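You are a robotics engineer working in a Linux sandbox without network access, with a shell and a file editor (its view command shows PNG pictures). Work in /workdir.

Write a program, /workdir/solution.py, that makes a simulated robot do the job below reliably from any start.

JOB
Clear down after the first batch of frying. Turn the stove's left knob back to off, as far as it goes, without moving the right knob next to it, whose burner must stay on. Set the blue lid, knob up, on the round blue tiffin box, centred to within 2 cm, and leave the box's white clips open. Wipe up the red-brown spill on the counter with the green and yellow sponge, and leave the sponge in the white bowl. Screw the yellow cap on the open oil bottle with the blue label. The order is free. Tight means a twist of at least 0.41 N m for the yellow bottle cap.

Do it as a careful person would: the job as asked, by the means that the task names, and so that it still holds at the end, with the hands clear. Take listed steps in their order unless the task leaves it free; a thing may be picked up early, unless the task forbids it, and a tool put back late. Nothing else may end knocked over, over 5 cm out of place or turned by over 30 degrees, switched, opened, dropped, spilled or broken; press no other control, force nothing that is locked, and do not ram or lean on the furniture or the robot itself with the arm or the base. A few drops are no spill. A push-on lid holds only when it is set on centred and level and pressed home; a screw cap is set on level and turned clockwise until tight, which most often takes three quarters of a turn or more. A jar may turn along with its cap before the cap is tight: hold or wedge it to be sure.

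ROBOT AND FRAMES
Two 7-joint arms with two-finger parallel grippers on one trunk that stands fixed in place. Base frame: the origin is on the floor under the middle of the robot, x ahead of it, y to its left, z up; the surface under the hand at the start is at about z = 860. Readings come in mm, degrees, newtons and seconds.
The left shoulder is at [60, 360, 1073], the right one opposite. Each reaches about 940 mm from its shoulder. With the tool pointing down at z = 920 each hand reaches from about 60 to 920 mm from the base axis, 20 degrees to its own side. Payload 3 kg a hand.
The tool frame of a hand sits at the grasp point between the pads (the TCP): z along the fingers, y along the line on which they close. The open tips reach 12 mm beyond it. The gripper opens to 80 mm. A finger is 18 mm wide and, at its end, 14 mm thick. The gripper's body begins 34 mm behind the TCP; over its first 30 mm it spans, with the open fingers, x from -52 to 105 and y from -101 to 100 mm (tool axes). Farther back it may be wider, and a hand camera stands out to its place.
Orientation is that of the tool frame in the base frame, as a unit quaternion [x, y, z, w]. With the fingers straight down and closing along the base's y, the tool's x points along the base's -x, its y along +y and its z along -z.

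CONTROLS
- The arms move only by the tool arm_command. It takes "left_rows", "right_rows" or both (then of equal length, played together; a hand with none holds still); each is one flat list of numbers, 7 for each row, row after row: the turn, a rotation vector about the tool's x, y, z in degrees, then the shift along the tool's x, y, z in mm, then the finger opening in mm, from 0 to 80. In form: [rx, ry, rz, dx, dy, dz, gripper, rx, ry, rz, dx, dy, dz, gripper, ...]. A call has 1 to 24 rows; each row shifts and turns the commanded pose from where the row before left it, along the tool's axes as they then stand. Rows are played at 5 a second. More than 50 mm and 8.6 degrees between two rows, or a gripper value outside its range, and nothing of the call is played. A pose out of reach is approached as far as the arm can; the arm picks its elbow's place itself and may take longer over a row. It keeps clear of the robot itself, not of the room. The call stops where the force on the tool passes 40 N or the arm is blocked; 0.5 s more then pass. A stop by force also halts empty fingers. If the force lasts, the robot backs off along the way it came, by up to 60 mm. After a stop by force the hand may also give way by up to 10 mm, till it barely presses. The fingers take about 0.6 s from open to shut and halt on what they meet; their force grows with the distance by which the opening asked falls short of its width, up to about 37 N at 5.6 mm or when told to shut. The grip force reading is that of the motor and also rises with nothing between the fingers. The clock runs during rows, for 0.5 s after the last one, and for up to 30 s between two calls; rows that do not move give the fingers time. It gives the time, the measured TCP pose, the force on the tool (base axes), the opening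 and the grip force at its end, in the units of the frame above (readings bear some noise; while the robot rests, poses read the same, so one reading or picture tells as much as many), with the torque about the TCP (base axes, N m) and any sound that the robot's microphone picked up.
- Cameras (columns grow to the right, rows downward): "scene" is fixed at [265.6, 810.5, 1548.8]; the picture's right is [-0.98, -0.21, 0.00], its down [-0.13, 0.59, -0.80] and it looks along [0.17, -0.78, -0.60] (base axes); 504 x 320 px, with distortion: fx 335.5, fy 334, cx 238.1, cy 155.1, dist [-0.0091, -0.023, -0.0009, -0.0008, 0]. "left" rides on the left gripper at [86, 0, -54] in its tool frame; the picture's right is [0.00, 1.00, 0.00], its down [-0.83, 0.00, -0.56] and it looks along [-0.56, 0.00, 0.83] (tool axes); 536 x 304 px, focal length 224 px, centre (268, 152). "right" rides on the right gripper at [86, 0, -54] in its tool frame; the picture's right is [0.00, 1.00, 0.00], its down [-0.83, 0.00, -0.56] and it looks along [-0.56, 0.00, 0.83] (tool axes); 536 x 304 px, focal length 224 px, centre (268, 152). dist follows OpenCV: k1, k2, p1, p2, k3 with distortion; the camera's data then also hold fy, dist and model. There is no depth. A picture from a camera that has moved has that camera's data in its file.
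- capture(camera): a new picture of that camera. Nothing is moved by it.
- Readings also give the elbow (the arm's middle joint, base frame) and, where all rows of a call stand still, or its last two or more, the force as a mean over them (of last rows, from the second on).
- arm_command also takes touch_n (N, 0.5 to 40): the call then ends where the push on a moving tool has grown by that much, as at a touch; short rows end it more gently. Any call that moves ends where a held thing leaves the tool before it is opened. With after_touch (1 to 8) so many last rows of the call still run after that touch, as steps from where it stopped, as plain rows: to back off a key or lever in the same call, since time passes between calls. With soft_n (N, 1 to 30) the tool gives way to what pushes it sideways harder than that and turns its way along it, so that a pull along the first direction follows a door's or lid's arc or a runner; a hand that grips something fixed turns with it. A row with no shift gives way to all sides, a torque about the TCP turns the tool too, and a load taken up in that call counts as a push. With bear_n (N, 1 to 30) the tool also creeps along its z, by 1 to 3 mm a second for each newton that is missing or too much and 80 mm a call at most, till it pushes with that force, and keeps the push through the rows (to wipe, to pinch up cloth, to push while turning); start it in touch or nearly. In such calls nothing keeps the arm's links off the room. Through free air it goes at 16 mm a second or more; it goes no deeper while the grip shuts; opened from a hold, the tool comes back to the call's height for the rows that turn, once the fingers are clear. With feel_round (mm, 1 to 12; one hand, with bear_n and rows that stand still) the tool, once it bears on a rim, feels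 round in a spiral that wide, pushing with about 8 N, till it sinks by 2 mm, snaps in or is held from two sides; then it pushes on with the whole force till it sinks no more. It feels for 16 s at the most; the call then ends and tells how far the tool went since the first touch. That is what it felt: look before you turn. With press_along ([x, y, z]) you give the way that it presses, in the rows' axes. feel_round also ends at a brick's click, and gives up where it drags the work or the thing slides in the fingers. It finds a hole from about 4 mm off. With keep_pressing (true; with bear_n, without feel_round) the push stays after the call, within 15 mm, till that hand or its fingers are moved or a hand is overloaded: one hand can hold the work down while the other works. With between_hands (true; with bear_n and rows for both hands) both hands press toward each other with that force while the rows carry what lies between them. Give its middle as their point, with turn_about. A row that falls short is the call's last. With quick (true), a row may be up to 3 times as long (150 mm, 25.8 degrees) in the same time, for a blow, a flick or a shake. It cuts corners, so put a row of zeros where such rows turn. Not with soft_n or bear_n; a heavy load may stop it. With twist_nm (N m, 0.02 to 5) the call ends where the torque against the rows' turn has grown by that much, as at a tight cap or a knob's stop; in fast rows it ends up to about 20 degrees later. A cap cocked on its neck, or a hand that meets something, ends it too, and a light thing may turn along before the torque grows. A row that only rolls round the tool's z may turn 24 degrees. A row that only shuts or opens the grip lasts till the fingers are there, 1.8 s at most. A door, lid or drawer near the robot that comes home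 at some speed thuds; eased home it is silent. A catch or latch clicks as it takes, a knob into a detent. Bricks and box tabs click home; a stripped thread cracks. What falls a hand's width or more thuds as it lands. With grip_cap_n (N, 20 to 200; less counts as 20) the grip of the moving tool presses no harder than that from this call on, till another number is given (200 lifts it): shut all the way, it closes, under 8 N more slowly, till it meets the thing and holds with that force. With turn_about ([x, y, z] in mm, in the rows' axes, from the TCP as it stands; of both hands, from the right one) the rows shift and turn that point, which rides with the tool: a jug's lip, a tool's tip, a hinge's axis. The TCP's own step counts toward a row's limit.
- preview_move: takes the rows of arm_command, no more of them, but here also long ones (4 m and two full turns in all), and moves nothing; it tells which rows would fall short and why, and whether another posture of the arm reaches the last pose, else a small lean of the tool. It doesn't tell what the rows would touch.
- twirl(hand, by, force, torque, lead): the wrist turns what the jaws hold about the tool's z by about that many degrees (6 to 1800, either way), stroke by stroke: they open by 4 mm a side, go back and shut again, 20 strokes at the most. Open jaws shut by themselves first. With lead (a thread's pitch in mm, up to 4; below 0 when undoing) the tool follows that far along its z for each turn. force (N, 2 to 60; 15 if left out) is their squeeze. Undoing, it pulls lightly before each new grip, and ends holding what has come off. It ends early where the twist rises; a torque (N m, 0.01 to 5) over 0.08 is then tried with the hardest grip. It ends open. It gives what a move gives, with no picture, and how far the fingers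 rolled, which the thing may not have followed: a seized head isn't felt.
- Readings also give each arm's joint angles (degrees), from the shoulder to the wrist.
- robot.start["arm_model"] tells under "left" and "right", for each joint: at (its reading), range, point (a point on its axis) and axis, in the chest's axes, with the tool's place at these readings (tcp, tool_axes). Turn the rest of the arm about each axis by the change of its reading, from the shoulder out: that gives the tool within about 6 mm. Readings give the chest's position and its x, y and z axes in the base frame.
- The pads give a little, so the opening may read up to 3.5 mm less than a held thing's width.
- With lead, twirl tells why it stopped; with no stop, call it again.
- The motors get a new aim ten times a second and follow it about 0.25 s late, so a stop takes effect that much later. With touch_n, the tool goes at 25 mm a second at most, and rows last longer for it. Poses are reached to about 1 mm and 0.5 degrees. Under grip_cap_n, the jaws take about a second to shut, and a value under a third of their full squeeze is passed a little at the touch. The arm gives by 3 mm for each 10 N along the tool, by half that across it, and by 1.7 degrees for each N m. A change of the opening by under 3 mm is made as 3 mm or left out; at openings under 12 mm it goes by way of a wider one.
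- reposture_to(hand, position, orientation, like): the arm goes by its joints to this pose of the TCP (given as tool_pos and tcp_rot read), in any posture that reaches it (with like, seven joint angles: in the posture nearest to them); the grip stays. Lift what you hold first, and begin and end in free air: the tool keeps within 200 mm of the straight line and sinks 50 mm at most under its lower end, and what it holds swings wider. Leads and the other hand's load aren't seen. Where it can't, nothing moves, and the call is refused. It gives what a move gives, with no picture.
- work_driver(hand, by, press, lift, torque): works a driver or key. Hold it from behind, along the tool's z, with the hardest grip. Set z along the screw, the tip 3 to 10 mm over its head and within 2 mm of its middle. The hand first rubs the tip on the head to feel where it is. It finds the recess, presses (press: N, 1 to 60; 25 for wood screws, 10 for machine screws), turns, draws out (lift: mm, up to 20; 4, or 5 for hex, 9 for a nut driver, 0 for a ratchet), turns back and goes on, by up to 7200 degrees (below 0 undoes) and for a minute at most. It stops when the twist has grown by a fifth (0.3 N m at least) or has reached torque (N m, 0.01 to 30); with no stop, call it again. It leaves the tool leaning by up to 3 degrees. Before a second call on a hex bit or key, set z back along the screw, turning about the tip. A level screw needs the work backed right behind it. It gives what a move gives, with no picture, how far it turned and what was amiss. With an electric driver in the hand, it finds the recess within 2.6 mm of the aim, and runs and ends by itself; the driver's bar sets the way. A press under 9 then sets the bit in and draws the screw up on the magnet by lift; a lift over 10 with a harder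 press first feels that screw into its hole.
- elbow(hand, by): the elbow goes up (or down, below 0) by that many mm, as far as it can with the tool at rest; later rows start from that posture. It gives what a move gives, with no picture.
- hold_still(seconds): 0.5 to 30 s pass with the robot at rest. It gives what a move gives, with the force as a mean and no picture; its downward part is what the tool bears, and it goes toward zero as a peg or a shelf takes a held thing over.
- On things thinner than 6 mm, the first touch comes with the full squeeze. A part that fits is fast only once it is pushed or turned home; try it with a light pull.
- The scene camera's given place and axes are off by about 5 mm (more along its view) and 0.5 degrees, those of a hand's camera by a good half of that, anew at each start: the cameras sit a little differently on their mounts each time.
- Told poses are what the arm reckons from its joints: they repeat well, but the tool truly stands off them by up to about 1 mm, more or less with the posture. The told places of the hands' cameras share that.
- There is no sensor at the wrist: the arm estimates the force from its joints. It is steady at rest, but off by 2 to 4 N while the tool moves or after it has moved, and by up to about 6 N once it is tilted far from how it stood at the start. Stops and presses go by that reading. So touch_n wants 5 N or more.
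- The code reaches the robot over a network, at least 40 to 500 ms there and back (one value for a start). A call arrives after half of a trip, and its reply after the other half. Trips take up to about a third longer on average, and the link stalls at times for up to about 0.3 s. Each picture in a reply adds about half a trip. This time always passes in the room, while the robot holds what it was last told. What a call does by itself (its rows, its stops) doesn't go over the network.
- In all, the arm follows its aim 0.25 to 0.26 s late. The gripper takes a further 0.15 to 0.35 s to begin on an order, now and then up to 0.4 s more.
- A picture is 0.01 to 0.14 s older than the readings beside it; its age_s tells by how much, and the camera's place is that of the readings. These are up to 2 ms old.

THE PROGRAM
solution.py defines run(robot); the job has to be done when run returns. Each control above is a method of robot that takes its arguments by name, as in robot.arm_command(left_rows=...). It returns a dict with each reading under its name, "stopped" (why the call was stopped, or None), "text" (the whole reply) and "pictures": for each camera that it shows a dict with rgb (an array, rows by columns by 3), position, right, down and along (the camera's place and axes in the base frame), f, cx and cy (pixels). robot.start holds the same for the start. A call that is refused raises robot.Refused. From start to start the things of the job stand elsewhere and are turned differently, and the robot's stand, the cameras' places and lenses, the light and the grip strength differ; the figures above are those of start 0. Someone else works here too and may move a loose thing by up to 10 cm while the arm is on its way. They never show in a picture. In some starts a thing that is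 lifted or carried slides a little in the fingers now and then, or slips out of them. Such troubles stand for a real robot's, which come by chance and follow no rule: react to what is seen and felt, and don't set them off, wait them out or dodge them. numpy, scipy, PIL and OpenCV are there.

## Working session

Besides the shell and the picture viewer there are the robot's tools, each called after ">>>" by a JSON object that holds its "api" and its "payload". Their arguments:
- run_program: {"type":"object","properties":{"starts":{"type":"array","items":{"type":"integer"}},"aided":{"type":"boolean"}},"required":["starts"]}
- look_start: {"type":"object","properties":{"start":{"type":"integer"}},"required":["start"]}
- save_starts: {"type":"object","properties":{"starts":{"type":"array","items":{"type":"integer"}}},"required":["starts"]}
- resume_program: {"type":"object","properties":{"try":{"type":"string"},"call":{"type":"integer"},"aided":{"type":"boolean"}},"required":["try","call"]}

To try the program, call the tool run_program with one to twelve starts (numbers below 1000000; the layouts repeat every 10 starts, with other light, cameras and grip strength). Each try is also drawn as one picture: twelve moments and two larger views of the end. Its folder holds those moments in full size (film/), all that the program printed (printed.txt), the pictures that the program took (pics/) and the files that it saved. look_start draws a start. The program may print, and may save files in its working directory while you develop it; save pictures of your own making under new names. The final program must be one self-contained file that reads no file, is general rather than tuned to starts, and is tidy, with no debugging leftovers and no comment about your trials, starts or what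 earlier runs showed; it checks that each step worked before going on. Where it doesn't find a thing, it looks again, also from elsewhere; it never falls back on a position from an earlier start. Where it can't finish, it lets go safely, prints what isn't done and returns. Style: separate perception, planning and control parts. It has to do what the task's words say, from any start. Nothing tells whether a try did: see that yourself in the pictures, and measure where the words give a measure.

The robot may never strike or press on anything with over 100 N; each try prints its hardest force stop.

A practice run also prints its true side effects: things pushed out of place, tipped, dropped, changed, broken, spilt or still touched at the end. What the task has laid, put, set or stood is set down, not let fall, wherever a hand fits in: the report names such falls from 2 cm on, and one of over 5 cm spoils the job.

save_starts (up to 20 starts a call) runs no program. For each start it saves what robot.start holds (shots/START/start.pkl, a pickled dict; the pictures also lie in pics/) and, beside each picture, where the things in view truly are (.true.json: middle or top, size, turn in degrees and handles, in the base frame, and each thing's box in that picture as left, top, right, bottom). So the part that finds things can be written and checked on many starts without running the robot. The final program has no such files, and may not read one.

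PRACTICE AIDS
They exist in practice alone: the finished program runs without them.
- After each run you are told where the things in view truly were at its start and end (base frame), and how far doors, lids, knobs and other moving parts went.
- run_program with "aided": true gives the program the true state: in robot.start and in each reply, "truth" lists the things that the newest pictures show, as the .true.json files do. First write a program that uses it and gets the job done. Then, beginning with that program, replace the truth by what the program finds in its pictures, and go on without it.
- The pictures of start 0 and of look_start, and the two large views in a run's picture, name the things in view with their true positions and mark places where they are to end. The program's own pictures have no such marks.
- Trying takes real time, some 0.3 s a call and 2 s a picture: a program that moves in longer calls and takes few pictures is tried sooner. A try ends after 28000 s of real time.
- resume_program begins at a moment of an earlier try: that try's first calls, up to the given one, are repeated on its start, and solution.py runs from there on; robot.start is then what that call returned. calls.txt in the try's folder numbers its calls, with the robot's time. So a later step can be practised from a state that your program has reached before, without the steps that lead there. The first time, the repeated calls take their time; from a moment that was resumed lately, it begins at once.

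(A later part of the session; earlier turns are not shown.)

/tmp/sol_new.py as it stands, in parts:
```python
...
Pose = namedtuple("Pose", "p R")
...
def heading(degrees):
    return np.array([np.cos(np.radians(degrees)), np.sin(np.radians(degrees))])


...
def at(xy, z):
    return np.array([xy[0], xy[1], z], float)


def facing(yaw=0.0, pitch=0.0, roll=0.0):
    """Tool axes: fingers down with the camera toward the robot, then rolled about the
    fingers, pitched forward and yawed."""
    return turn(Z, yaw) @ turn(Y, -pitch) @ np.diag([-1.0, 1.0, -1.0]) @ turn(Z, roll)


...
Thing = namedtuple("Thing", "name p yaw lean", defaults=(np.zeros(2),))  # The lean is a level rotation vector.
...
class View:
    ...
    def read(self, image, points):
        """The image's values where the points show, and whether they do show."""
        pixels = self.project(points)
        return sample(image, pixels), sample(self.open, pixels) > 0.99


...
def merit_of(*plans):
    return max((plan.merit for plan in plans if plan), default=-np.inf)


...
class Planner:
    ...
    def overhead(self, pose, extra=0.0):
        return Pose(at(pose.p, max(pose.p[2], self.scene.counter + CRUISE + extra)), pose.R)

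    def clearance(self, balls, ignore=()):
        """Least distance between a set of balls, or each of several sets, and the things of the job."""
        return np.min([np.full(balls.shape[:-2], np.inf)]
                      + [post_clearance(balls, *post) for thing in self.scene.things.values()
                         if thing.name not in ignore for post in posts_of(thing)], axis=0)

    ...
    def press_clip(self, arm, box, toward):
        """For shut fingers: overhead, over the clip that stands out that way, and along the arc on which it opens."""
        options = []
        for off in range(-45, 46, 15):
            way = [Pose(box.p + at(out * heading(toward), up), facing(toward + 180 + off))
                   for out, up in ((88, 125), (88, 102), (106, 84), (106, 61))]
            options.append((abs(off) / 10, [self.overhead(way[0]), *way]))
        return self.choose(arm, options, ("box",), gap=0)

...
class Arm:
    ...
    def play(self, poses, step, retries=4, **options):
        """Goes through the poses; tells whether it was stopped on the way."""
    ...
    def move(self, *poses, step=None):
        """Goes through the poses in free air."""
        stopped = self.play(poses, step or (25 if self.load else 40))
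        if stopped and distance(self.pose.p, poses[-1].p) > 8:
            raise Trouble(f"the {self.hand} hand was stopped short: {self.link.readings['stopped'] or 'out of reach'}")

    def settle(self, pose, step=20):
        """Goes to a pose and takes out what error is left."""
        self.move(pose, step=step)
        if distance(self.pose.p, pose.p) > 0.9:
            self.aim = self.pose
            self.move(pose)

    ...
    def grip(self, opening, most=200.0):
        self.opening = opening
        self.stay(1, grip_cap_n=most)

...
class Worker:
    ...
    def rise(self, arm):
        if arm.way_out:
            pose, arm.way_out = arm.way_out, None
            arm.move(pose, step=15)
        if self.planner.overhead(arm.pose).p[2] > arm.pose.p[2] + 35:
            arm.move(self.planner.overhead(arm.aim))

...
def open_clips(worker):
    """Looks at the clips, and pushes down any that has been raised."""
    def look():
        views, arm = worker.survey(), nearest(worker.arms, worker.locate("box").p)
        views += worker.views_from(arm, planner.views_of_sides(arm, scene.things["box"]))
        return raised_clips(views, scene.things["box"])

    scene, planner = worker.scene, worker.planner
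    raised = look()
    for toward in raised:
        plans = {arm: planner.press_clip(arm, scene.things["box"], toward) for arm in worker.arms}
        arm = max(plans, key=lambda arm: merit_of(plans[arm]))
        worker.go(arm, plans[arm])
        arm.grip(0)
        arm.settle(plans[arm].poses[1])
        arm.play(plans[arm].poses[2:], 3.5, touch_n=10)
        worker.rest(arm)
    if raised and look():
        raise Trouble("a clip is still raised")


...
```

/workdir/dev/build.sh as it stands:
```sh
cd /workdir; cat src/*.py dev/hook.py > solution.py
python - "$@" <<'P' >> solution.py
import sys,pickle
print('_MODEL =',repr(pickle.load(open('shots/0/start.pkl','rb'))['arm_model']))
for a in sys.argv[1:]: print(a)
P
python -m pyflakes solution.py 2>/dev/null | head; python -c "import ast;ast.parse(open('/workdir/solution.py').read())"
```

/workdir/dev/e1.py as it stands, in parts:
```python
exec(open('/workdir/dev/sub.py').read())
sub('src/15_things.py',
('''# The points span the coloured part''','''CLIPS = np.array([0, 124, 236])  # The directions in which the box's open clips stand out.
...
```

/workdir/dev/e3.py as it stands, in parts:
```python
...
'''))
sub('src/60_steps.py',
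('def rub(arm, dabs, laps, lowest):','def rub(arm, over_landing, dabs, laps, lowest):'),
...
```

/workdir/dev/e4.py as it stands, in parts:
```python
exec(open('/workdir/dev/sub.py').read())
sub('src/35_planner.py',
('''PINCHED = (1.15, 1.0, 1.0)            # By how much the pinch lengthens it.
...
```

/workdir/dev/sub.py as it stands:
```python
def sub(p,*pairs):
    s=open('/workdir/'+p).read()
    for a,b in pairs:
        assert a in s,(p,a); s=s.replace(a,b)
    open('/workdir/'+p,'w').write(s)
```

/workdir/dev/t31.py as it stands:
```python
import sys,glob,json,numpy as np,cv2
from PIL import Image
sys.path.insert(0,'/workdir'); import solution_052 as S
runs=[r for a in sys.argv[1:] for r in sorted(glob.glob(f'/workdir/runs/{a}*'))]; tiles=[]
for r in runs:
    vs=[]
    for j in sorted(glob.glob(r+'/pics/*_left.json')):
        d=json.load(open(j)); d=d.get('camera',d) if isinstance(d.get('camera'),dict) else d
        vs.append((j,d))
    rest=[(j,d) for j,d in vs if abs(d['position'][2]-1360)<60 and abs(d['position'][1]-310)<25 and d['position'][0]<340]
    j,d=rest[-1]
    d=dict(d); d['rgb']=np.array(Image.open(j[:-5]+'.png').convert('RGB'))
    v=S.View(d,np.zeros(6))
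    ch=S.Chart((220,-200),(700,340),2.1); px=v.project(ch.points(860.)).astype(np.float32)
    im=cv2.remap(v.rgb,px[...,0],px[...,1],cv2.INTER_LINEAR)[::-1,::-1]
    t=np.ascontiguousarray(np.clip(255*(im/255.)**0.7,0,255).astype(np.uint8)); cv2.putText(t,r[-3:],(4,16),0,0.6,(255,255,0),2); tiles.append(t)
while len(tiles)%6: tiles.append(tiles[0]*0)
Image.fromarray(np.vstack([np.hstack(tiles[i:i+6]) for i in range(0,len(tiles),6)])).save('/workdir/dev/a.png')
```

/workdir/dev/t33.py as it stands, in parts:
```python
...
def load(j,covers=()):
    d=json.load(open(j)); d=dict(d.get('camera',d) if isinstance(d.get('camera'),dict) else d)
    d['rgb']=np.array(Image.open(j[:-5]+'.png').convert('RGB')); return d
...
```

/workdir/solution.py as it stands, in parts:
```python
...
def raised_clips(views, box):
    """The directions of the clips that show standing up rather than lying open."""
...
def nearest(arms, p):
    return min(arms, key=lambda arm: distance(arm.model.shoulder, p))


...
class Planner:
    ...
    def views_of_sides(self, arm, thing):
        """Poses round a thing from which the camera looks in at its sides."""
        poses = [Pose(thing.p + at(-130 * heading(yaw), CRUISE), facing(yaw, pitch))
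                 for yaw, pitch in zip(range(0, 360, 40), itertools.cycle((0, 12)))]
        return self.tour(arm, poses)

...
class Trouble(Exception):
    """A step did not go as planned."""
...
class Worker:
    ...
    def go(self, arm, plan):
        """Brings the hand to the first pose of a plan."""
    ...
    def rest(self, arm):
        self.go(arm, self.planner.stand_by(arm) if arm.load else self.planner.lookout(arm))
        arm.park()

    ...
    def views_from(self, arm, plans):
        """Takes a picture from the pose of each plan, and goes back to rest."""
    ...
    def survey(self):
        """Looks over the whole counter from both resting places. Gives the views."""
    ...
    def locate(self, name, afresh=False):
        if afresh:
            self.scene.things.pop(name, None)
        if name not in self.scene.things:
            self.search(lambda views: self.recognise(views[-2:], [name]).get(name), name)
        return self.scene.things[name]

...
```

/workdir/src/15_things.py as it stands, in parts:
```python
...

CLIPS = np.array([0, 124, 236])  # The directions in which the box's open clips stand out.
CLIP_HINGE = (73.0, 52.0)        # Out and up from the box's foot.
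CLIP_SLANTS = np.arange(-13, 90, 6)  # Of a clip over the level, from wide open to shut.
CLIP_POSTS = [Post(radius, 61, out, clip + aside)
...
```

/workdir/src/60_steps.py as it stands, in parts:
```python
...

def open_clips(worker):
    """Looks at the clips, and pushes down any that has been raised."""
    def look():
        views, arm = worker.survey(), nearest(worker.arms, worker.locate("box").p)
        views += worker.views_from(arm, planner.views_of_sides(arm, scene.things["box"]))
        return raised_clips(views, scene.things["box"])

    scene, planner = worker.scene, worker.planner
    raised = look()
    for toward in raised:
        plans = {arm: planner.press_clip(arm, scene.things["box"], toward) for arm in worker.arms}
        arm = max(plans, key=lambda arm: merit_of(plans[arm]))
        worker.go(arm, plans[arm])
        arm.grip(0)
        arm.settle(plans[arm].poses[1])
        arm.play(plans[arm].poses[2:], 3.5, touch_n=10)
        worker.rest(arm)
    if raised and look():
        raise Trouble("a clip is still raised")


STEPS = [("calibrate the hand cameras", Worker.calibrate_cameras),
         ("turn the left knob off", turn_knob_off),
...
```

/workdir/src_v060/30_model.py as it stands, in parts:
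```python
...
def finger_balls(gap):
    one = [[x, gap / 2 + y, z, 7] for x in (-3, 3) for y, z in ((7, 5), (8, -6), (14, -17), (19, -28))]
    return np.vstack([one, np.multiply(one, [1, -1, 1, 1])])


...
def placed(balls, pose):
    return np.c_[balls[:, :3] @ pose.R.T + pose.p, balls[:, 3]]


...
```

View /workdir/dev/a.png

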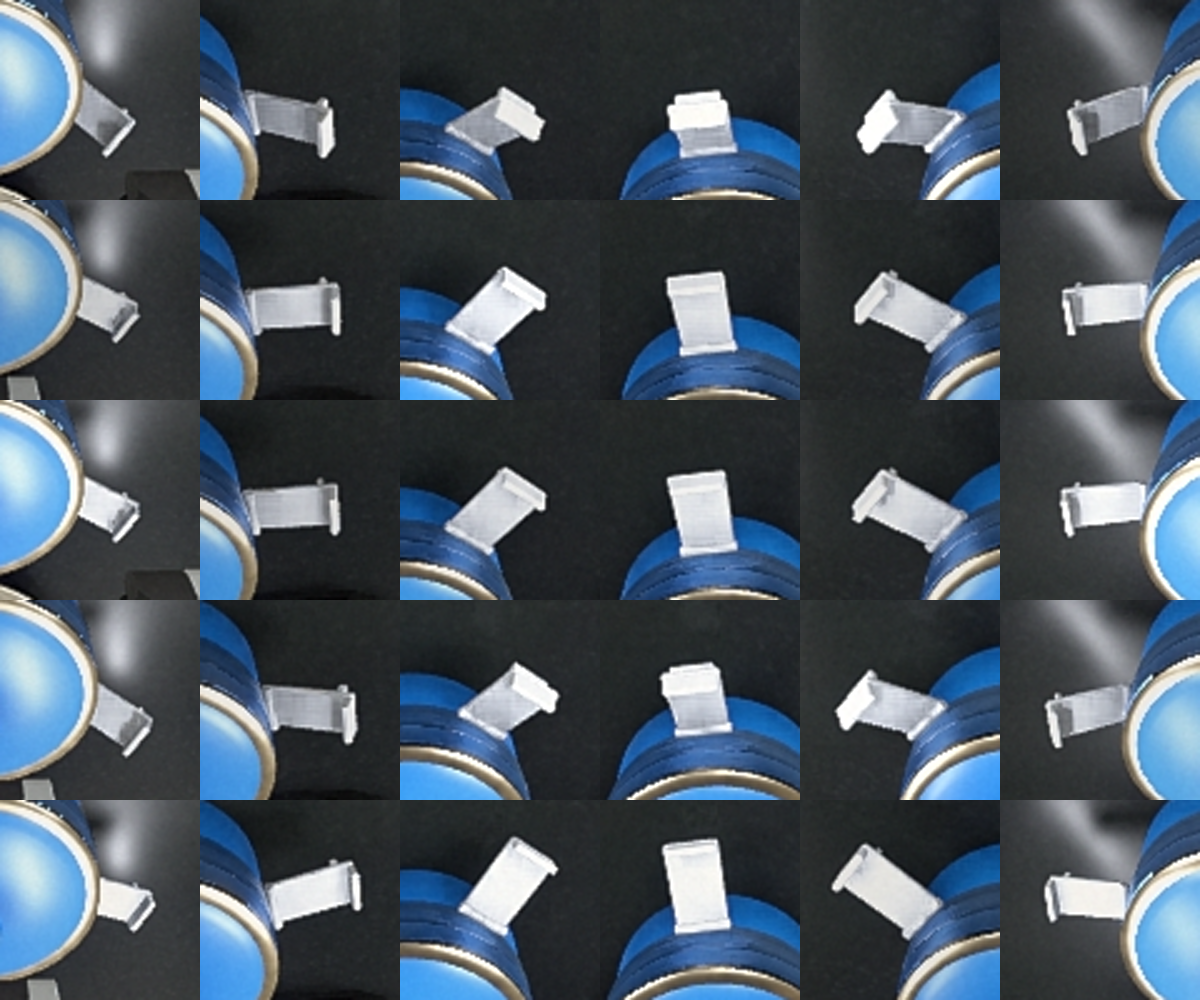

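```bash
cd /workdir && python - <<'P'
exec(open('/workdir/dev/sub.py').read())
sub('src/35_planner.py',('''        """For shut fingers: overhead, over the clip that stands out that way, and along the arc on which it opens."""
        options = []
        for off in range(-45, 46, 15):
            way = [Pose(box.p + at(out * heading(toward), up), facing(toward + 180 + off))
                   for out, up in ((88, 125), (88, 102), (106, 84), (106, 61))]
            options.append((abs(off) / 10, [self.overhead(way[0]), *way]))
''','''        """For shut fingers: overhead, over the clip that stands out that way, along the arc on which it opens,
        and inward, away from the hook at its end."""
        options = []
        for off in range(-45, 46, 15):
            way = [Pose(box.p + at(out * heading(toward), up), facing(toward + 180 + off))
                   for out, up in ((88, 125), (88, 102), (102, 86), (101, 60), (92, 68))]
            options.append((abs(off) / 10, [self.overhead(way[0]), *way]))
'''))
sub('src/60_steps.py',('''        arm.grip(0)
        arm.settle(plans[arm].poses[1])
        arm.play(plans[arm].poses[2:], 3.5, touch_n=10)
''','''        _, over, *arc, clear = plans[arm].poses
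        arm.grip(0)
        arm.settle(over)
        arm.play(arc, 3.5, touch_n=10)
        arm.move(Pose(at(clear.p, max(clear.p[2], arm.aim.p[2])), clear.R), step=4)
'''))
P
cat src/*.py > /tmp/sol_new.py; sed -n 1,60p dev/fake.py | head -5; cat > dev/t38.py <<'P'
import sys,pickle,numpy as np
sys.path.insert(0,'/tmp'); import sol_new as S
class R: start=pickle.load(open('/workdir/shots/0/start.pkl','rb'))
w=S.Worker(R())
for a in w.arms: a.parked=np.array([[0,0,3000,1.]])
for xy in ((599,272),(400,100),(330,-50),(560,0),(450,-300)):
    box=S.Thing('box',S.at(xy,860),23); w.scene.things={'box':box,'lid':S.Thing('lid',box.p+81*S.Z,0)}
    print(xy,[round(max(S.merit_of(w.planner.press_clip(a,box,t)) for a in w.arms),1) for t in range(0,360,30)])
P
python dev/t38.py
```

```text
exec(open('/workdir/dev/data.py').read())
LAY={0:(0,(325,308),(626,216),(319,7),(406,-117),(385,-388)),1:(50,(320,211),(570,243),(318,76),(314,-173),(396,-414)),2:(100,(455,273),(762,283),(387,59),(436,-71),(345,-338)),3:(100,(386,390),(730,315),(362,72),(412,-147),(410,-331)),4:(0,(349,285),(568,132),(275,72),(454,-218),(397,-372)),5:(50,(309,357),(668,266),(365,98),(314,-169),(317,-397)),6:(100,(314,291),(515,253),(320,96),(475,-112),(353,-352)),7:(100,(385,274),(599,272),(311,110),(358,-104),(318,-315)),8:(100,(401,318),(658,301),(306,165),(400,-71),(416,-320)),9:(100,(441,279),(428,489),(364,93),(451,-49),(330,-183))}
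class FA:
    def __init__(s,h): s.hand=h; s.model=ArmModel(load_start(0),h); s.load=None; s.joints=s.model.rest; s.pose=s.model.tool; s.parked=None
    park=Arm.park
(599, 272) [-inf, -inf, -inf, -inf, -inf, -inf, -inf, -inf, -inf, -inf, -inf, -inf]
(400, 100) [-inf, -inf, -inf, -inf, -inf, -inf, -inf, -inf, -inf, -inf, -inf, -inf]
(330, -50) [-inf, -inf, -inf, -inf, -inf, -inf, -inf, -inf, -inf, -inf, -inf, -inf]
(560, 0) [-inf, -inf, -inf, -inf, -inf, -inf, -inf, -inf, -inf, -inf, -inf, -inf]
(450, -300) [-inf, -inf, -inf, -inf, -inf, -inf, -inf, -inf, -inf, -inf, -inf, -inf]
```

```bash
cd /workdir && cat src/30_model.py | sed -n 1,75p; cat >> dev/t38.py <<'P'
a=w.arms[0]
for pitch in (0,10,15,20):
  for out,up in ((88,125),(88,102),(102,86),(101,60),(106,61),(92,68),(93,72),(95,75)):
    pose=S.Pose(box.p+S.at((out,0),up),S.facing(180,pitch))
    print(pitch,out,up,'body %.1f fingers %.1f'%(w.planner.clearance(S.placed(a.model.hand,pose),('box',)),w.planner.clearance(S.placed(S.finger_balls(0),pose),('box',))))
P
python dev/t38.py | tail -32
```

```text
# ======================================================================================
# Planning: the robot's body and what it has to keep clear of
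# ======================================================================================

def specks(points):
    """The points as balls (x, y, z, radius) of no size."""
    return np.c_[points, np.zeros(len(points))]


LEFT_HAND = np.vstack([
    specks(box_points((-20, 20), (-101, 101), (-100, -34))),
    specks(box_points((-52, -30), (-20, 20), (-84, -44))),
    [[92, 0, -66, 20], [65, 0, -78, 9], [45, 0, -88, 9]],
    [[0, 68, -126, 25], [0, -95, -113, 13], [0, -68, -118, 12]],
    [[32 * np.cos(a), 32 * np.sin(a), -116, 13] for a in np.arange(0, 6.2, 0.52)],
    [[0, 0, -z, 46] for z in (150, 175, 200, 225, 250)],
])


def finger_balls(gap):
    one = [[x, gap / 2 + y, z, 7] for x in (-3, 3) for y, z in ((7, 5), (8, -6), (14, -17), (19, -28))]
    return np.vstack([one, np.multiply(one, [1, -1, 1, 1])])


def finger_hulls(gap):
    one = np.array([[x, gap / 2 + y, z] for x in (-10, 10) for y, z in ((0, 13), (15, 13), (5, -34), (30, -34))])
    return [one, one * [1, -1, 1]]


def placed(balls, pose):
    return np.c_[balls[:, :3] @ pose.R.T + pose.p, balls[:, 3]]


class ArmModel:
    """Forward and inverse kinematics of one arm, and its shape as a set of balls."""

    def __init__(self, start, hand):
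        model = start["arm_model"][hand]
        chest_axes = np.array(start["chest axes"])
        self.rest = np.array(model["at"])
        self.limits = np.array(model["range"])
        self.points = np.array(model["point"]) @ chest_axes + start["chest position"]
        self.axes = np.array([unit(a) for a in np.array(model["axis"]) @ chest_axes])
        self.tool = Pose(np.array(model["tcp"]) @ chest_axes + start["chest position"],
                         Rotation.from_matrix((np.array(model["tool_axes"]) @ chest_axes).T).as_matrix())
        self.shoulder = self.points[0]
        self.side = np.sign(self.shoulder[1])  # The arms are mirror images; the left one's side is 1.
        self.hand = LEFT_HAND * (1, self.side, 1, 1)

    def forward(self, q):
        steps = Rotation.from_rotvec(self.axes * np.radians(q - self.rest)[:, None]).as_matrix()
        R, t = np.eye(3), np.zeros(3)
        points, axes = np.empty((7, 3)), np.empty((7, 3))
        for i, step in enumerate(steps):
            points[i], axes[i] = R @ self.points[i] + t, R @ self.axes[i]
            t = t + R @ (self.points[i] - step @ self.points[i])
            R = R @ step
        return Pose(R @ self.tool.p + t, R @ self.tool.R), points, axes

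    def follow(self, pose, q):
        """Joint angles for a pose, reached from q with the third joint kept; None if there are none."""
        q = np.array(q, float)
        low, high = self.limits[:, 0] + 5, self.limits[:, 1] - 5
        low[3] = 38.0
        last = np.inf
        for i in range(40):
            now, points, axes = self.forward(q)
            miss = np.r_[(pose.p - now.p) / 300, Rotation.from_matrix(pose.R @ now.R.T).as_rotvec()]
            size = np.abs(miss).max()
            if size < 1e-3:
                return q
            if i > 8 and size > 0.98 * last:
                break
            last = size
            J = np.vstack([np.cross(axes, now.p - points).T / 300, axes.T])
0 88 125 body 54.5 fingers 18.2
0 88 102 body 34.6 fingers 8.3
0 102 86 body 23.5 fingers 22.2
0 101 60 body 4.0 fingers 21.2
0 106 61 body 5.0 fingers 26.2
0 92 68 body 3.1 fingers 12.3
0 93 72 body 6.9 fingers 13.3
0 95 75 body 10.4 fingers 15.3
10 88 125 body 62.1 fingers 18.2
10 88 102 body 39.2 fingers 7.5
10 102 86 body 29.5 fingers 21.4
10 101 60 body 10.5 fingers 20.4
10 106 61 body 12.0 fingers 25.4
10 92 68 body 9.8 fingers 11.5
10 93 72 body 13.1 fingers 12.5
10 95 75 body 16.6 fingers 14.4
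15 88 125 body 63.0 fingers 18.3
15 88 102 body 40.8 fingers 7.1
15 102 86 body 32.4 fingers 21.1
15 101 60 body 13.5 fingers 20.1
15 106 61 body 16.3 fingers 25.0
15 92 68 body 13.2 fingers 11.1
15 93 72 body 16.2 fingers 12.1
15 95 75 body 19.7 fingers 14.1
20 88 125 body 63.8 fingers 18.4
20 88 102 body 42.3 fingers 6.8
20 102 86 body 35.3 fingers 20.7
20 101 60 body 17.2 fingers 19.7
20 106 61 body 20.3 fingers 24.7
20 92 68 body 16.6 fingers 10.8
20 93 72 body 19.4 fingers 11.7
20 95 75 body 22.7 fingers 13.7
```

```bash
cd /workdir && python - <<'P'
exec(open('/workdir/dev/sub.py').read())
sub('src/35_planner.py',('''        """For shut fingers: overhead, over the clip that stands out that way, along the arc on which it opens,
        and inward, away from the hook at its end."""
        options = []
        for off in range(-45, 46, 15):
            way = [Pose(box.p + at(out * heading(toward), up), facing(toward + 180 + off))
                   for out, up in ((88, 125), (88, 102), (102, 86), (101, 60), (92, 68))]
            options.append((abs(off) / 10, [self.overhead(way[0]), *way]))
''','''        """For shut fingers: overhead, over the clip that stands out that way, and along the arc on which it opens.
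        They slant inward, so that the hook at the clip's end does not catch on them as they rise."""
        options = []
        for off in range(-45, 46, 15):
            way = [Pose(box.p + at(out * heading(toward), up), facing(toward + 180 + off, 15))
                   for out, up in ((90, 125), (90, 102), (103, 86), (102, 61))]
            options.append((abs(off) / 10, [self.overhead(way[0]), *way]))
'''))
sub('src/60_steps.py',('''        _, over, *arc, clear = plans[arm].poses
''','''        _, over, *arc = plans[arm].poses
'''),('''        arm.move(Pose(at(clear.p, max(clear.p[2], arm.aim.p[2])), clear.R), step=4)
''',''))
P
cat src/*.py > /tmp/sol_new.py; python dev/t38.py | head -5
bash dev/build.sh '_ONLY=[6,7]' 'Planner.draw_out = lambda s, a: np.zeros(3)' '_pc, _cnt = Planner.press_clip, [0]' 'def _pc2(s, *a):
    p = _pc(s, *a); _cnt[0] += 1
    return p._replace(poses=p.poses[:-1]) if p and _cnt[0] <= 2 else p' 'Planner.press_clip = _pc2'
```

```text
(599, 272) [np.float64(4.8), np.float64(7.9), np.float64(9.1), np.float64(9.1), np.float64(9.1), np.float64(9.1), np.float64(9.1), np.float64(9.1), np.float64(9.1), np.float64(9.1), np.float64(-4.2), np.float64(1.4)]
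(400, 100) [np.float64(9.1), np.float64(9.1), np.float64(9.1), np.float64(9.1), np.float64(-1.0), np.float64(0.6), np.float64(4.5), np.float64(9.1), np.float64(9.1), np.float64(9.1), np.float64(9.1), np.float64(9.1)]
(330, -50) [np.float64(9.1), np.float64(9.1), np.float64(9.1), np.float64(9.1), np.float64(9.1), np.float64(9.1), np.float64(4.1), np.float64(-1.7), np.float64(-5.5), np.float64(5.8), np.float64(9.1), np.float64(9.1)]
(560, 0) [np.float64(7.8), np.float64(9.1), np.float64(9.1), np.float64(9.1), np.float64(9.1), np.float64(9.1), np.float64(7.9), np.float64(9.1), np.float64(9.1), np.float64(9.1), np.float64(9.1), np.float64(9.1)]
(450, -300) [np.float64(4.6), np.float64(3.0), np.float64(9.1), np.float64(9.1), np.float64(9.1), np.float64(9.1), np.float64(5.3), np.float64(-0.5), np.float64(9.1), np.float64(9.1), np.float64(9.1), np.float64(7.3)]
```

>>> {"api": "resume_program", "payload": {"try": "056_start607", "call": 186}}

```text
start 607: the program ran to its end; ended at 628 s after 139 calls; force stops 0; side effects: none; picture: runs/063_start607/film.png
truly, at the start (base frame, mm): left stove knob middle [934.0, 105.0, 906.0], turned to 90.0 degrees (shut 0.0, open 170.0); tiffin lid middle [385.0, 274.0, 879.0], turned 87.0 degrees; blue tiffin box middle [599.0, 272.0, 903.0], turned 19.0 degrees; sponge middle [311.0, 110.0, 876.0]; blue oil bottle middle [358.0, -104.0, 961.0], turned -94.0 degrees; right stove knob middle [934.0, 15.0, 906.0], turned to 90.0 degrees (shut 0.0, open 170.0); back tiffin clip middle [515.0, 326.0, 906.0], turned to 100.0 degrees (shut 0.0, open 100.0); front tiffin clip middle [580.0, 174.0, 906.0], turned to 100.0 degrees (shut 0.0, open 100.0); kadai pan middle [674.0, -140.0, 908.0], turned -90.0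 degrees; side tiffin clip middle [691.0, 311.0, 906.0], turned to 100.0 degrees (shut 0.0, open 100.0); salt jar lid middle [879.0, -156.0, 967.0], turned -90.0 degrees; mustard cup middle [602.0, -301.0, 885.0], turned -90.0 degrees; coriander cup middle [663.0, -311.0, 885.0], turned -90.0 degrees; spice spoon middle [687.0, -381.0, 907.0], turned -110.0 degrees; cumin cup middle [562.0, -350.0, 885.0], turned -90.0 degrees; chilli cup middle [624.0, -359.0, 885.0], turned -90.0 degrees
truly, at the end (base frame, mm): left stove knob middle [934.0, 105.0, 906.0], turned to -0.0 degrees (shut 0.0, open 170.0); tiffin lid middle [600.0, 272.0, 960.0], turned 88.0 degrees; blue tiffin box middle [599.0, 272.0, 903.0], turned 19.0 degrees; sponge middle [318.0, -315.0, 900.0]; mixing bowl top [318.0, -315.0, 868.0], turned -141.0 degrees; blue oil bottle middle [358.0, -100.0, 961.0], turned -105.0 degrees; right stove knob middle [934.0, 15.0, 906.0], turned to 90.0 degrees (shut 0.0, open 170.0); yellow bottle cap middle [358.0, -100.0, 1057.0], turned -103.0 degrees; cereal bowl middle [318.0, -315.0, 894.0], turned -141.0 degrees; back tiffin clip middle [515.0, 326.0, 906.0], turned to 100.0 degrees (shut 0.0, open 100.0)
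truly, parts that move: left stove knob turns from 0 (shut) to 170 (open) degrees: 90 at the start, -0 to 90 on the way, -0 at the end; right stove knob turns from 0 (shut) to 170 (open) degrees: 90 at the start, 90 to 90 on the way, 90 at the end; back tiffin clip turns from 0 (shut) to 100 (open) degrees: 100 at the start, 39.1 to 100 on the way, 100 at the end; front tiffin clip turns from 0 (shut) to 100 (open) degrees: 100 at the start, 100 to 100 on the way, 100 at the end; side tiffin clip turns from 0 (shut) to 100 (open) degrees: 100 at the start, 100 to 100 on the way, 100 at the end; second counter unit drawer slides from 0 (shut) to 475 (open) mm: 0 at the start, 0 to 0 on the way, 0 at the end
Done: set the lid on the box.
Trying to leave the box's clips open: a clip is still raised.
Done: leave the box's clips open.
calls 139 cpu 37
```

```bash
cd /workdir && sed -n '/===== leave the box/,$p' runs/063_start607/log.txt | grep  "clip\|touch_n\|TROUB\|TRAVEL\|note box" | cut -c1-200
```

```text
===== leave the box's clips open after call 45 mounts [[0.0, 0.0, 0.0, 0.0, 0.0, 0.0], [0.0, 0.0, 0.0, 0.0, 0.0, 0.0]] counter 860.0
   note box [598.2, 269.9, 860.0] 260  
   clip_whiteness 97 97 97 95 89 83 77 72 69 65 63 55 49 44 43 40 32 35
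   clip_whiteness 96 96 96 95 89 82 74 67 61 57 54 50 47 45 42 34 27 36
   clip_whiteness 30 29 27 29 35 45 52 72 86 88 87 87 87 83 73 44 34 58
   raised_clips [np.float64(506.0)]
70 t523 arm_c l n13 {'touch_n': 10} [512.3, 328.0, 945.7] gap 0.0 29.8 F [-0.0, -0.0, -1.0] q [6, -8, -2, 153, 18, 23, -46] 
   note box [598.0, 278.0, 860.0] 23  
   clip_whiteness 96 96 96 95 88 79 73 67 61 56 52 49 46 44 41 39 31 24
   clip_whiteness 55 61 67 79 93 97 97 97 95 89 83 76 66 59 54 50 37 28
   clip_whiteness 97 97 97 95 89 84 77 73 69 66 56 48 46 44 35 29 32 35
   raised_clips [np.float64(149.0)]
TROUBLE a clip is still raised
===== leave the box's clips open after call 93 mounts [[0.0, 0.0, 0.0, 0.0, 0.0, 0.0], [0.0, 0.0, 0.0, 0.0, 0.0, 0.0]] counter 860.0
   note box [597.5, 270.8, 860.0] 22  
   clip_whiteness 96 96 96 95 89 81 74 66 61 56 54 50 46 44 41 34 29 35
   clip_whiteness 63 71 81 93 97 97 97 97 96 88 81 72 62 55 54 45 29 50
   clip_whiteness 97 97 97 94 90 83 77 73 69 65 63 55 47 44 43 40 31 32
   raised_clips [np.float64(146.0)]
116 t594 arm_c l n21 {'touch_n': 10} [511.9, 328.3, 920.5] gap 0.0 29.2 F [1.0, 0.0, -1.0] q [8, -4, -3, 153, 22, 18, -49] 
   note box [598.0, 278.0, 860.0] 25  
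   clip_whiteness 96 96 96 96 90 80 74 68 63 56 53 50 47 44 42 39 32 26
   clip_whiteness 97 97 97 94 88 81 73 67 60 55 51 48 48 45 44 43 32 25
   clip_whiteness 97 97 97 95 89 84 78 73 69 65 56 48 45 44 33 27 30 35
   raised_clips []
```

```bash
cd /workdir && bash dev/build.sh && python dev/lint.py
```

```text
unused os
attrs never read set()
long 1946 156
long 1958 147
long 1959 267
long 1965 196
long 1971 138
long 1980 140
long 1997 132
long 2001 250
long 2007 177
long 2017 181
long 2030 130
long 2038 156
long 2053 1458
```

>>> {"api": "run_program", "payload": {"starts": [607,702,709,716]}}

```text
start 607: the program ran to its end; ended at 480 s after 240 calls; force stops 0; side effects: none; picture: runs/064_start607/film.png
truly, at the start (base frame, mm): left stove knob middle [934.0, 105.0, 906.0], turned to 90.0 degrees (shut 0.0, open 170.0); tiffin lid middle [385.0, 274.0, 879.0], turned 87.0 degrees; blue tiffin box middle [599.0, 272.0, 903.0], turned 19.0 degrees; sponge middle [311.0, 110.0, 876.0]; blue oil bottle middle [358.0, -104.0, 961.0], turned -94.0 degrees; right stove knob middle [934.0, 15.0, 906.0], turned to 90.0 degrees (shut 0.0, open 170.0); back tiffin clip middle [515.0, 326.0, 906.0], turned to 100.0 degrees (shut 0.0, open 100.0); front tiffin clip middle [580.0, 174.0, 906.0], turned to 100.0 degrees (shut 0.0, open 100.0); kadai pan middle [674.0, -140.0, 908.0], turned -90.0 degrees; side tiffin clip middle [691.0, 311.0, 906.0], turned to 100.0 degrees (shut 0.0, open 100.0); salt jar lid middle [879.0, -156.0, 967.0], turned -90.0 degrees; mustard cup middle [602.0, -301.0, 885.0], turned -90.0 degrees; coriander cup middle [663.0, -311.0, 885.0], turned -90.0 degrees; spice spoon middle [687.0, -381.0, 907.0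], turned -110.0 degrees; cumin cup middle [562.0, -350.0, 885.0], turned -90.0 degrees; chilli cup middle [624.0, -359.0, 885.0], turned -90.0 degrees
truly, at the end (base frame, mm): left stove knob middle [934.0, 105.0, 906.0], turned to -0.0 degrees (shut 0.0, open 170.0); tiffin lid middle [600.0, 273.0, 960.0], turned 86.0 degrees; blue tiffin box middle [599.0, 272.0, 903.0], turned 19.0 degrees; sponge middle [318.0, -316.0, 900.0]; mixing bowl top [318.0, -315.0, 868.0], turned -141.0 degrees; blue oil bottle middle [357.0, -103.0, 961.0], turned -104.0 degrees; right stove knob middle [934.0, 15.0, 906.0], turned to 90.0 degrees (shut 0.0, open 170.0); yellow bottle cap middle [357.0, -103.0, 1057.0], turned -97.0 degrees; cereal bowl middle [318.0, -315.0, 894.0], turned -141.0 degrees; back tiffin clip middle [515.0, 326.0, 906.0], turned to 100.0 degrees (shut 0.0, open 100.0)
truly, parts that move: left stove knob turns from 0 (shut) to 170 (open) degrees: 90 at the start, -0 to 90 on the way, -0 at the end; right stove knob turns from 0 (shut) to 170 (open) degrees: 90 at the start, 90 to 90 on the way, 90 at the end; back tiffin clip turns from 0 (shut) to 100 (open) degrees: 100 at the start, 100 to 100 on the way, 100 at the end; front tiffin clip turns from 0 (shut) to 100 (open) degrees: 100 at the start, 100 to 100 on the way, 100 at the end; side tiffin clip turns from 0 (shut) to 100 (open) degrees: 100 at the start, 100 to 100 on the way, 100 at the end; left counter cupboard door turns from 0 (shut) to 108 (open) degrees: 0 at the start, 0 to 0 on the way, 0 at the end
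Done: calibrate the hand cameras.
Done: turn the left knob off.
Done: wipe up the spill.
Done: leave the sponge in the bowl.
Done: screw the cap on the oil bottle.
Done: put back what was in the way.
Done: set the lid on the box.
Done: leave the box's clips open.
calls 240 cpu 100

start 702: the program ran to its end; ended at 542 s after 260 calls; force stops 0; side effects: none; picture: runs/064_start702/film.png
truly, at the start (base frame, mm): left stove knob middle [934.0, 105.0, 906.0], turned to 90.0 degrees (shut 0.0, open 170.0); tiffin lid middle [455.0, 273.0, 879.0], turned -45.0 degrees; blue tiffin box middle [762.0, 283.0, 903.0], turned 23.0 degrees; sponge middle [387.0, 59.0, 876.0]; mixing bowl top [345.0, -338.0, 868.0], turned 9.0 degrees; blue oil bottle middle [436.0, -71.0, 961.0], turned 99.0 degrees; right stove knob middle [934.0, 15.0, 906.0], turned to 90.0 degrees (shut 0.0, open 170.0); spice spoon middle [687.0, -381.0, 907.0], turned -110.0 degrees; mustard cup middle [602.0, -301.0, 885.0], turned -90.0 degrees; back tiffin clip middle [675.0, 332.0, 906.0], turned to 100.0 degrees (shut 0.0, open 100.0); coriander cup middle [663.0, -311.0, 885.0], turned -90.0 degrees; red bottle cap middle [754.0, -534.0, 1017.0], turned -90.0 degrees; chilli cup middle [624.0, -359.0, 885.0], turned -90.0 degrees; kadai pan middle [674.0, -140.0, 908.0], turned -90.0 degrees; cumin cup middle [563.0, -349.0, 885.0], turned -90.0 degrees; round spice box middle [624.0, -359.0, 890.0], turned -90.0 degrees
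truly, at the end (base frame, mm): left stove knob middle [934.0, 105.0, 906.0], turned to -0.0 degrees (shut 0.0, open 170.0); tiffin lid middle [763.0, 277.0, 960.0], turned -45.0 degrees; blue tiffin box middle [761.0, 277.0, 903.0], turned 31.0 degrees; sponge middle [345.0, -340.0, 901.0]; mixing bowl top [345.0, -338.0, 868.0], turned 9.0 degrees; blue oil bottle middle [435.0, -70.0, 961.0], turned 102.0 degrees; right stove knob middle [934.0, 15.0, 906.0], turned to 90.0 degrees (shut 0.0, open 170.0); yellow bottle cap middle [435.0, -70.0, 1057.0], turned -85.0 degrees; cereal bowl middle [345.0, -338.0, 894.0], turned 9.0 degrees
truly, parts that move: left stove knob turns from 0 (shut) to 170 (open) degrees: 90 at the start, -0 to 90 on the way, -0 at the end; right stove knob turns from 0 (shut) to 170 (open) degrees: 90 at the start, 90 to 90 on the way, 90 at the end; back tiffin clip turns from 0 (shut) to 100 (open) degrees: 100 at the start, 100 to 100 on the way, 100 at the end; front tiffin clip turns from 0 (shut) to 100 (open) degrees: 100 at the start, 100 to 100 on the way, 100 at the end; side tiffin clip turns from 0 (shut) to 100 (open) degrees: 100 at the start, 100 to 100 on the way, 100 at the end; left counter cupboard door turns from 0 (shut) to 108 (open) degrees: 0 at the start, 0 to 0 on the way, 0 at the end
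Done: calibrate the hand cameras.
Done: turn the left knob off.
Done: wipe up the spill.
Done: leave the sponge in the bowl.
Done: screw the cap on the oil bottle.
Done: put back what was in the way.
Done: set the lid on the box.
Done: leave the box's clips open.
calls 260 cpu 145

start 709: the program ran to its end; ended at 502 s after 237 calls; force stops 0; side effects: none; picture: runs/064_start709/film.png
truly, at the start (base frame, mm): left stove knob middle [934.0, 105.0, 906.0], turned to 90.0 degrees (shut 0.0, open 170.0); tiffin lid middle [441.0, 279.0, 879.0], turned -94.0 degrees; blue tiffin box middle [428.0, 489.0, 903.0], turned 39.0 degrees; sponge middle [364.0, 93.0, 876.0]; blue oil bottle middle [451.0, -49.0, 961.0], turned 92.0 degrees; right stove knob middle [934.0, 15.0, 906.0], turned to 90.0 degrees (shut 0.0, open 170.0); front tiffin clip middle [444.0, 391.0, 906.0], turned to 100.0 degrees (shut 0.0, open 100.0); side tiffin clip middle [501.0, 557.0, 906.0], turned to 100.0 degrees (shut 0.0, open 100.0); semolina plate middle [665.0, 530.0, 873.0], turned -90.0 degrees; back tiffin clip middle [331.0, 511.0, 906.0], turned to 100.0 degrees (shut 0.0, open 100.0); lime middle [850.0, 460.0, 883.0], turned -90.0 degrees
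truly, at the end (base frame, mm): left stove knob middle [934.0, 105.0, 906.0], turned to -0.0 degrees (shut 0.0, open 170.0); tiffin lid middle [430.0, 488.0, 960.0], turned -164.0 degrees; blue tiffin box middle [428.0, 489.0, 903.0], turned 39.0 degrees; sponge middle [329.0, -182.0, 900.0]; mixing bowl top [330.0, -183.0, 868.0], turned -83.0 degrees; blue oil bottle middle [450.0, -49.0, 961.0], turned 93.0 degrees; right stove knob middle [934.0, 15.0, 906.0], turned to 90.0 degrees (shut 0.0, open 170.0); yellow bottle cap middle [450.0, -49.0, 1057.0], turned -53.0 degrees; front tiffin clip middle [444.0, 391.0, 906.0], turned to 100.0 degrees (shut 0.0, open 100.0); cereal bowl middle [330.0, -183.0, 894.0], turned -83.0 degrees; back tiffin clip middle [331.0, 511.0, 906.0], turned to 100.0 degrees (shut 0.0, open 100.0)
truly, parts that move: left stove knob turns from 0 (shut) to 170 (open) degrees: 90 at the start, -0 to 90 on the way, -0 at the end; right stove knob turns from 0 (shut) to 170 (open) degrees: 90 at the start, 90 to 90 on the way, 90 at the end; front tiffin clip turns from 0 (shut) to 100 (open) degrees: 100 at the start, 100 to 100 on the way, 100 at the end; side tiffin clip turns from 0 (shut) to 100 (open) degrees: 100 at the start, 100 to 100 on the way, 100 at the end; back tiffin clip turns from 0 (shut) to 100 (open) degrees: 100 at the start, 100 to 100 on the way, 100 at the end; left counter cupboard door turns from 0 (shut) to 108 (open) degrees: 0 at the start, 0 to 0 on the way, 0 at the end; top counter unit drawer slides from 0 (shut) to 475 (open) mm: 0 at the start, 0 to 0 on the way, 0 at the end
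Done: calibrate the hand cameras.
Done: turn the left knob off.
Done: wipe up the spill.
Done: leave the sponge in the bowl.
Done: screw the cap on the oil bottle.
Done: put back what was in the way.
Done: set the lid on the box.
Done: leave the box's clips open.
calls 237 cpu 113

start 716: the program ran to its end; ended at 518 s after 239 calls; force stops 0; side effects: none; picture: runs/064_start716/film.png
truly, at the start (base frame, mm): left stove knob middle [934.0, 105.0, 906.0], turned to 90.0 degrees (shut 0.0, open 170.0); tiffin lid middle [314.0, 291.0, 879.0], turned -148.0 degrees; blue tiffin box middle [515.0, 253.0, 903.0], turned 20.0 degrees; sponge middle [320.0, 96.0, 876.0]; blue oil bottle middle [475.0, -112.0, 961.0], turned -87.0 degrees; right stove knob middle [934.0, 15.0, 906.0], turned to 90.0 degrees (shut 0.0, open 170.0); side tiffin clip middle [606.0, 294.0, 906.0], turned to 100.0 degrees (shut 0.0, open 100.0); front tiffin clip middle [498.0, 155.0, 906.0], turned to 100.0 degrees (shut 0.0, open 100.0); back tiffin clip middle [430.0, 305.0, 906.0], turned to 100.0 degrees (shut 0.0, open 100.0); spice spoon middle [687.0, -381.0, 907.0], turned -110.0 degrees; mustard cup middle [602.0, -301.0, 885.0], turned -90.0 degrees; coriander cup middle [663.0, -311.0, 885.0], turned -90.0 degrees; kadai pan middle [674.0, -140.0, 908.0], turned -90.0 degrees; red bottle cap middle [754.0, -534.0, 1017.0], turned -90.0 degrees; chilli cup middle [624.0, -359.0, 885.0], turned -90.0 degrees; salt jar lid middle [879.0, -156.0, 967.0], turned -90.0 degrees
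truly, at the end (base frame, mm): left stove knob middle [934.0, 105.0, 906.0], turned to -0.0 degrees (shut 0.0, open 170.0); tiffin lid middle [517.0, 254.0, 960.0], turned -148.0 degrees; blue tiffin box middle [515.0, 253.0, 903.0], turned 20.0 degrees; sponge middle [352.0, -353.0, 900.0]; mixing bowl top [353.0, -352.0, 868.0], turned -15.0 degrees; blue oil bottle middle [474.0, -113.0, 961.0], turned -82.0 degrees; right stove knob middle [934.0, 15.0, 906.0], turned to 90.0 degrees (shut 0.0, open 170.0); yellow bottle cap middle [474.0, -113.0, 1057.0], turned -86.0 degrees; back tiffin clip middle [430.0, 305.0, 906.0], turned to 100.0 degrees (shut 0.0, open 100.0); cereal bowl middle [353.0, -352.0, 894.0], turned -15.0 degrees; front tiffin clip middle [498.0, 155.0, 906.0], turned to 100.0 degrees (shut 0.0, open 100.0)
truly, parts that move: left stove knob turns from 0 (shut) to 170 (open) degrees: 90 at the start, -0 to 90 on the way, -0 at the end; right stove knob turns from 0 (shut) to 170 (open) degrees: 90 at the start, 90 to 90 on the way, 90 at the end; side tiffin clip turns from 0 (shut) to 100 (open) degrees: 100 at the start, 100 to 100 on the way, 100 at the end; front tiffin clip turns from 0 (shut) to 100 (open) degrees: 100 at the start, 100 to 100 on the way, 100 at the end; back tiffin clip turns from 0 (shut) to 100 (open) degrees: 100 at the start, 100 to 100 on the way, 100 at the end; left counter cupboard door turns from 0 (shut) to 108 (open) degrees: 0 at the start, 0 to 0 on the way, 0 at the end
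Done: calibrate the hand cameras.
Done: turn the left knob off.
Done: wipe up the spill.
Done: leave the sponge in the bowl.
Done: screw the cap on the oil bottle.
Done: put back what was in the way.
Done: set the lid on the box.
Done: leave the box's clips open.
calls 239 cpu 102
```

```bash
cd /workdir && for r in runs/064_start*; do echo $r; grep "find_stains\|clip_white\|TROUB\|TRAVEL\|draw_out" $r/log.txt | cut -c1-120; done; python dev/t31.py 064
```

```text
runs/064_start607
   find_stains (1894, [499.6, 80.6])
   draw_out [0.0, 0.0, 0.0]
   find_stains (0, '')
   draw_out [0.0, 0.0, 0.0]
   draw_out [0.0, 0.0, 0.0]
   draw_out [0.0, 0.0, 0.0]
   clip_whiteness 96 96 96 93 84 77 70 64 58 54 50 47 44 41 38 25 37 38
   clip_whiteness 97 97 97 92 84 77 69 64 57 51 48 48 46 44 44 40 26 42
   clip_whiteness 97 97 96 92 87 80 75 71 67 64 60 50 45 44 43 35 28 30
runs/064_start702
   find_stains (1808, [499.1, 80.0])
   draw_out [0.0, 0.0, 0.0]
   find_stains (0, '')
   draw_out [0.0, 0.0, 0.0]
   draw_out [0.0, 0.0, 0.0]
   draw_out [0.0, 0.0, 0.0]
   clip_whiteness 89 89 89 89 89 89 89 89 86 84 81 79 78 71 62 60 58 36
   clip_whiteness 97 97 94 87 79 71 65 59 56 54 50 47 46 38 33 25 19 39
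   clip_whiteness 95 95 95 94 90 84 80 78 74 69 66 55 44 42 42 34 27 16
runs/064_start709
   find_stains (1893, [500.0, 79.6])
   draw_out [0.0, 0.0, 0.0]
   find_stains (0, '')
   draw_out [0.0, 0.0, 0.0]
   draw_out [0.0, 0.0, 0.0]
   draw_out [0.0, 0.0, 0.0]
   clip_whiteness 95 95 95 95 88 83 77 72 68 64 61 58 57 55 52 34 27 35
   clip_whiteness 97 97 97 94 87 79 73 66 62 59 56 52 50 48 45 37 33 61
   clip_whiteness 95 95 95 95 95 95 90 87 86 83 82 79 77 74 73 62 54 43
runs/064_start716
   find_stains (1878, [500.2, 80.6])
   draw_out [0.0, 0.0, 0.0]
   find_stains (373, [435.2, 70.6])
   find_stains (0, '')
   draw_out [0.0, 0.0, 0.0]
   draw_out [0.0, 0.0, 0.0]
   clip_whiteness 96 96 96 93 85 79 72 66 61 57 52 48 45 42 38 27 34 40
   clip_whiteness 97 97 97 94 86 79 73 66 61 55 51 50 49 47 44 41 34 35
   clip_whiteness 97 97 97 94 89 82 77 71 64 61 55 42 38 36 35 24 31 34
```

View /workdir/dev/a.png

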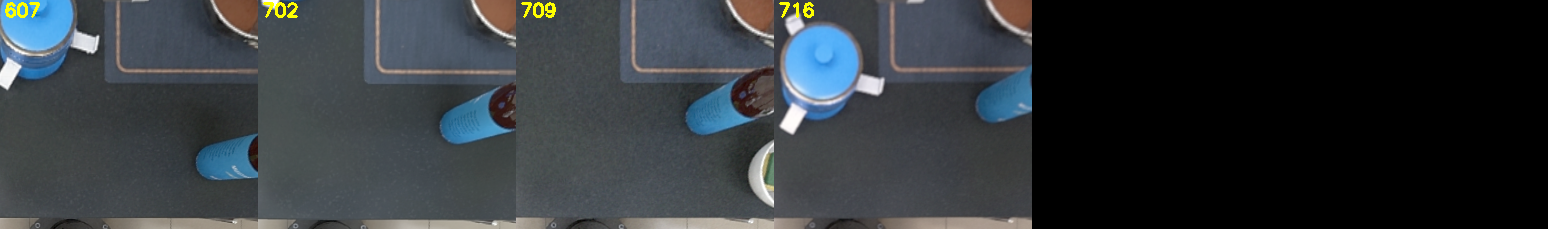

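```bash
cd /workdir && python - <<'P'
s=open('src/60_steps.py').read()
a=s.index('def open_clips('); b=s.index('STEPS = [')
new='''def inspect_clips(worker):
    """Looks at the box from all round. Gives the directions of the clips that have been raised."""
    views = worker.survey()
    box = worker.locate("box")
    arm = nearest(worker.arms, box.p)
    return raised_clips(views + worker.views_from(arm, worker.planner.views_of_sides(arm, box)), box)


def open_clips(worker):
    raised = inspect_clips(worker)
    for toward in raised:
        plans = {arm: worker.planner.press_clip(arm, worker.locate("box"), toward) for arm in worker.arms}
        arm = max(plans, key=lambda arm: merit_of(plans[arm]))
        worker.go(arm, plans[arm])
        _, over, *arc = plans[arm].poses
        arm.grip(0)
        arm.settle(over)
        arm.play(arc, 3.5, touch_n=10)
        worker.rest(arm)
    if raised and inspect_clips(worker):
        raise Trouble("a clip is still raised")


'''
open('src/60_steps.py','w').write(s[:a]+new+s[b:])
exec(open('/workdir/dev/sub.py').read())
sub('src/15_things.py',('''CLIPS = np.array([0, 124, 236])  # The directions in which the box's open clips stand out.
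CLIP_HINGE = (73.0, 52.0)        # Out and up from the box's foot.
''','''CLIPS = np.array([0, 124, 236])      # The directions in which the box's open clips stand out.
CLIP_HINGE = (73.0, 52.0)            # Out and up from the box's foot.
'''))
P
cat src/*.py > solution.py; python dev/lint.py; python -c "import solution"; grep -n "_ONLY\|pickle\|truth\|open(" solution.py; wc -l solution.py; cp solution.py solution_065.py; rm -rf src_v060; cp -r src src_v065
```

```text
attrs never read set()
1329:    def ease_open(self, opening):
1606:        arm.ease_open(GRIPS[name].wide)
1844:    holder.ease_open(GRIPS["bottle"].wide)
1941 solution.py
```

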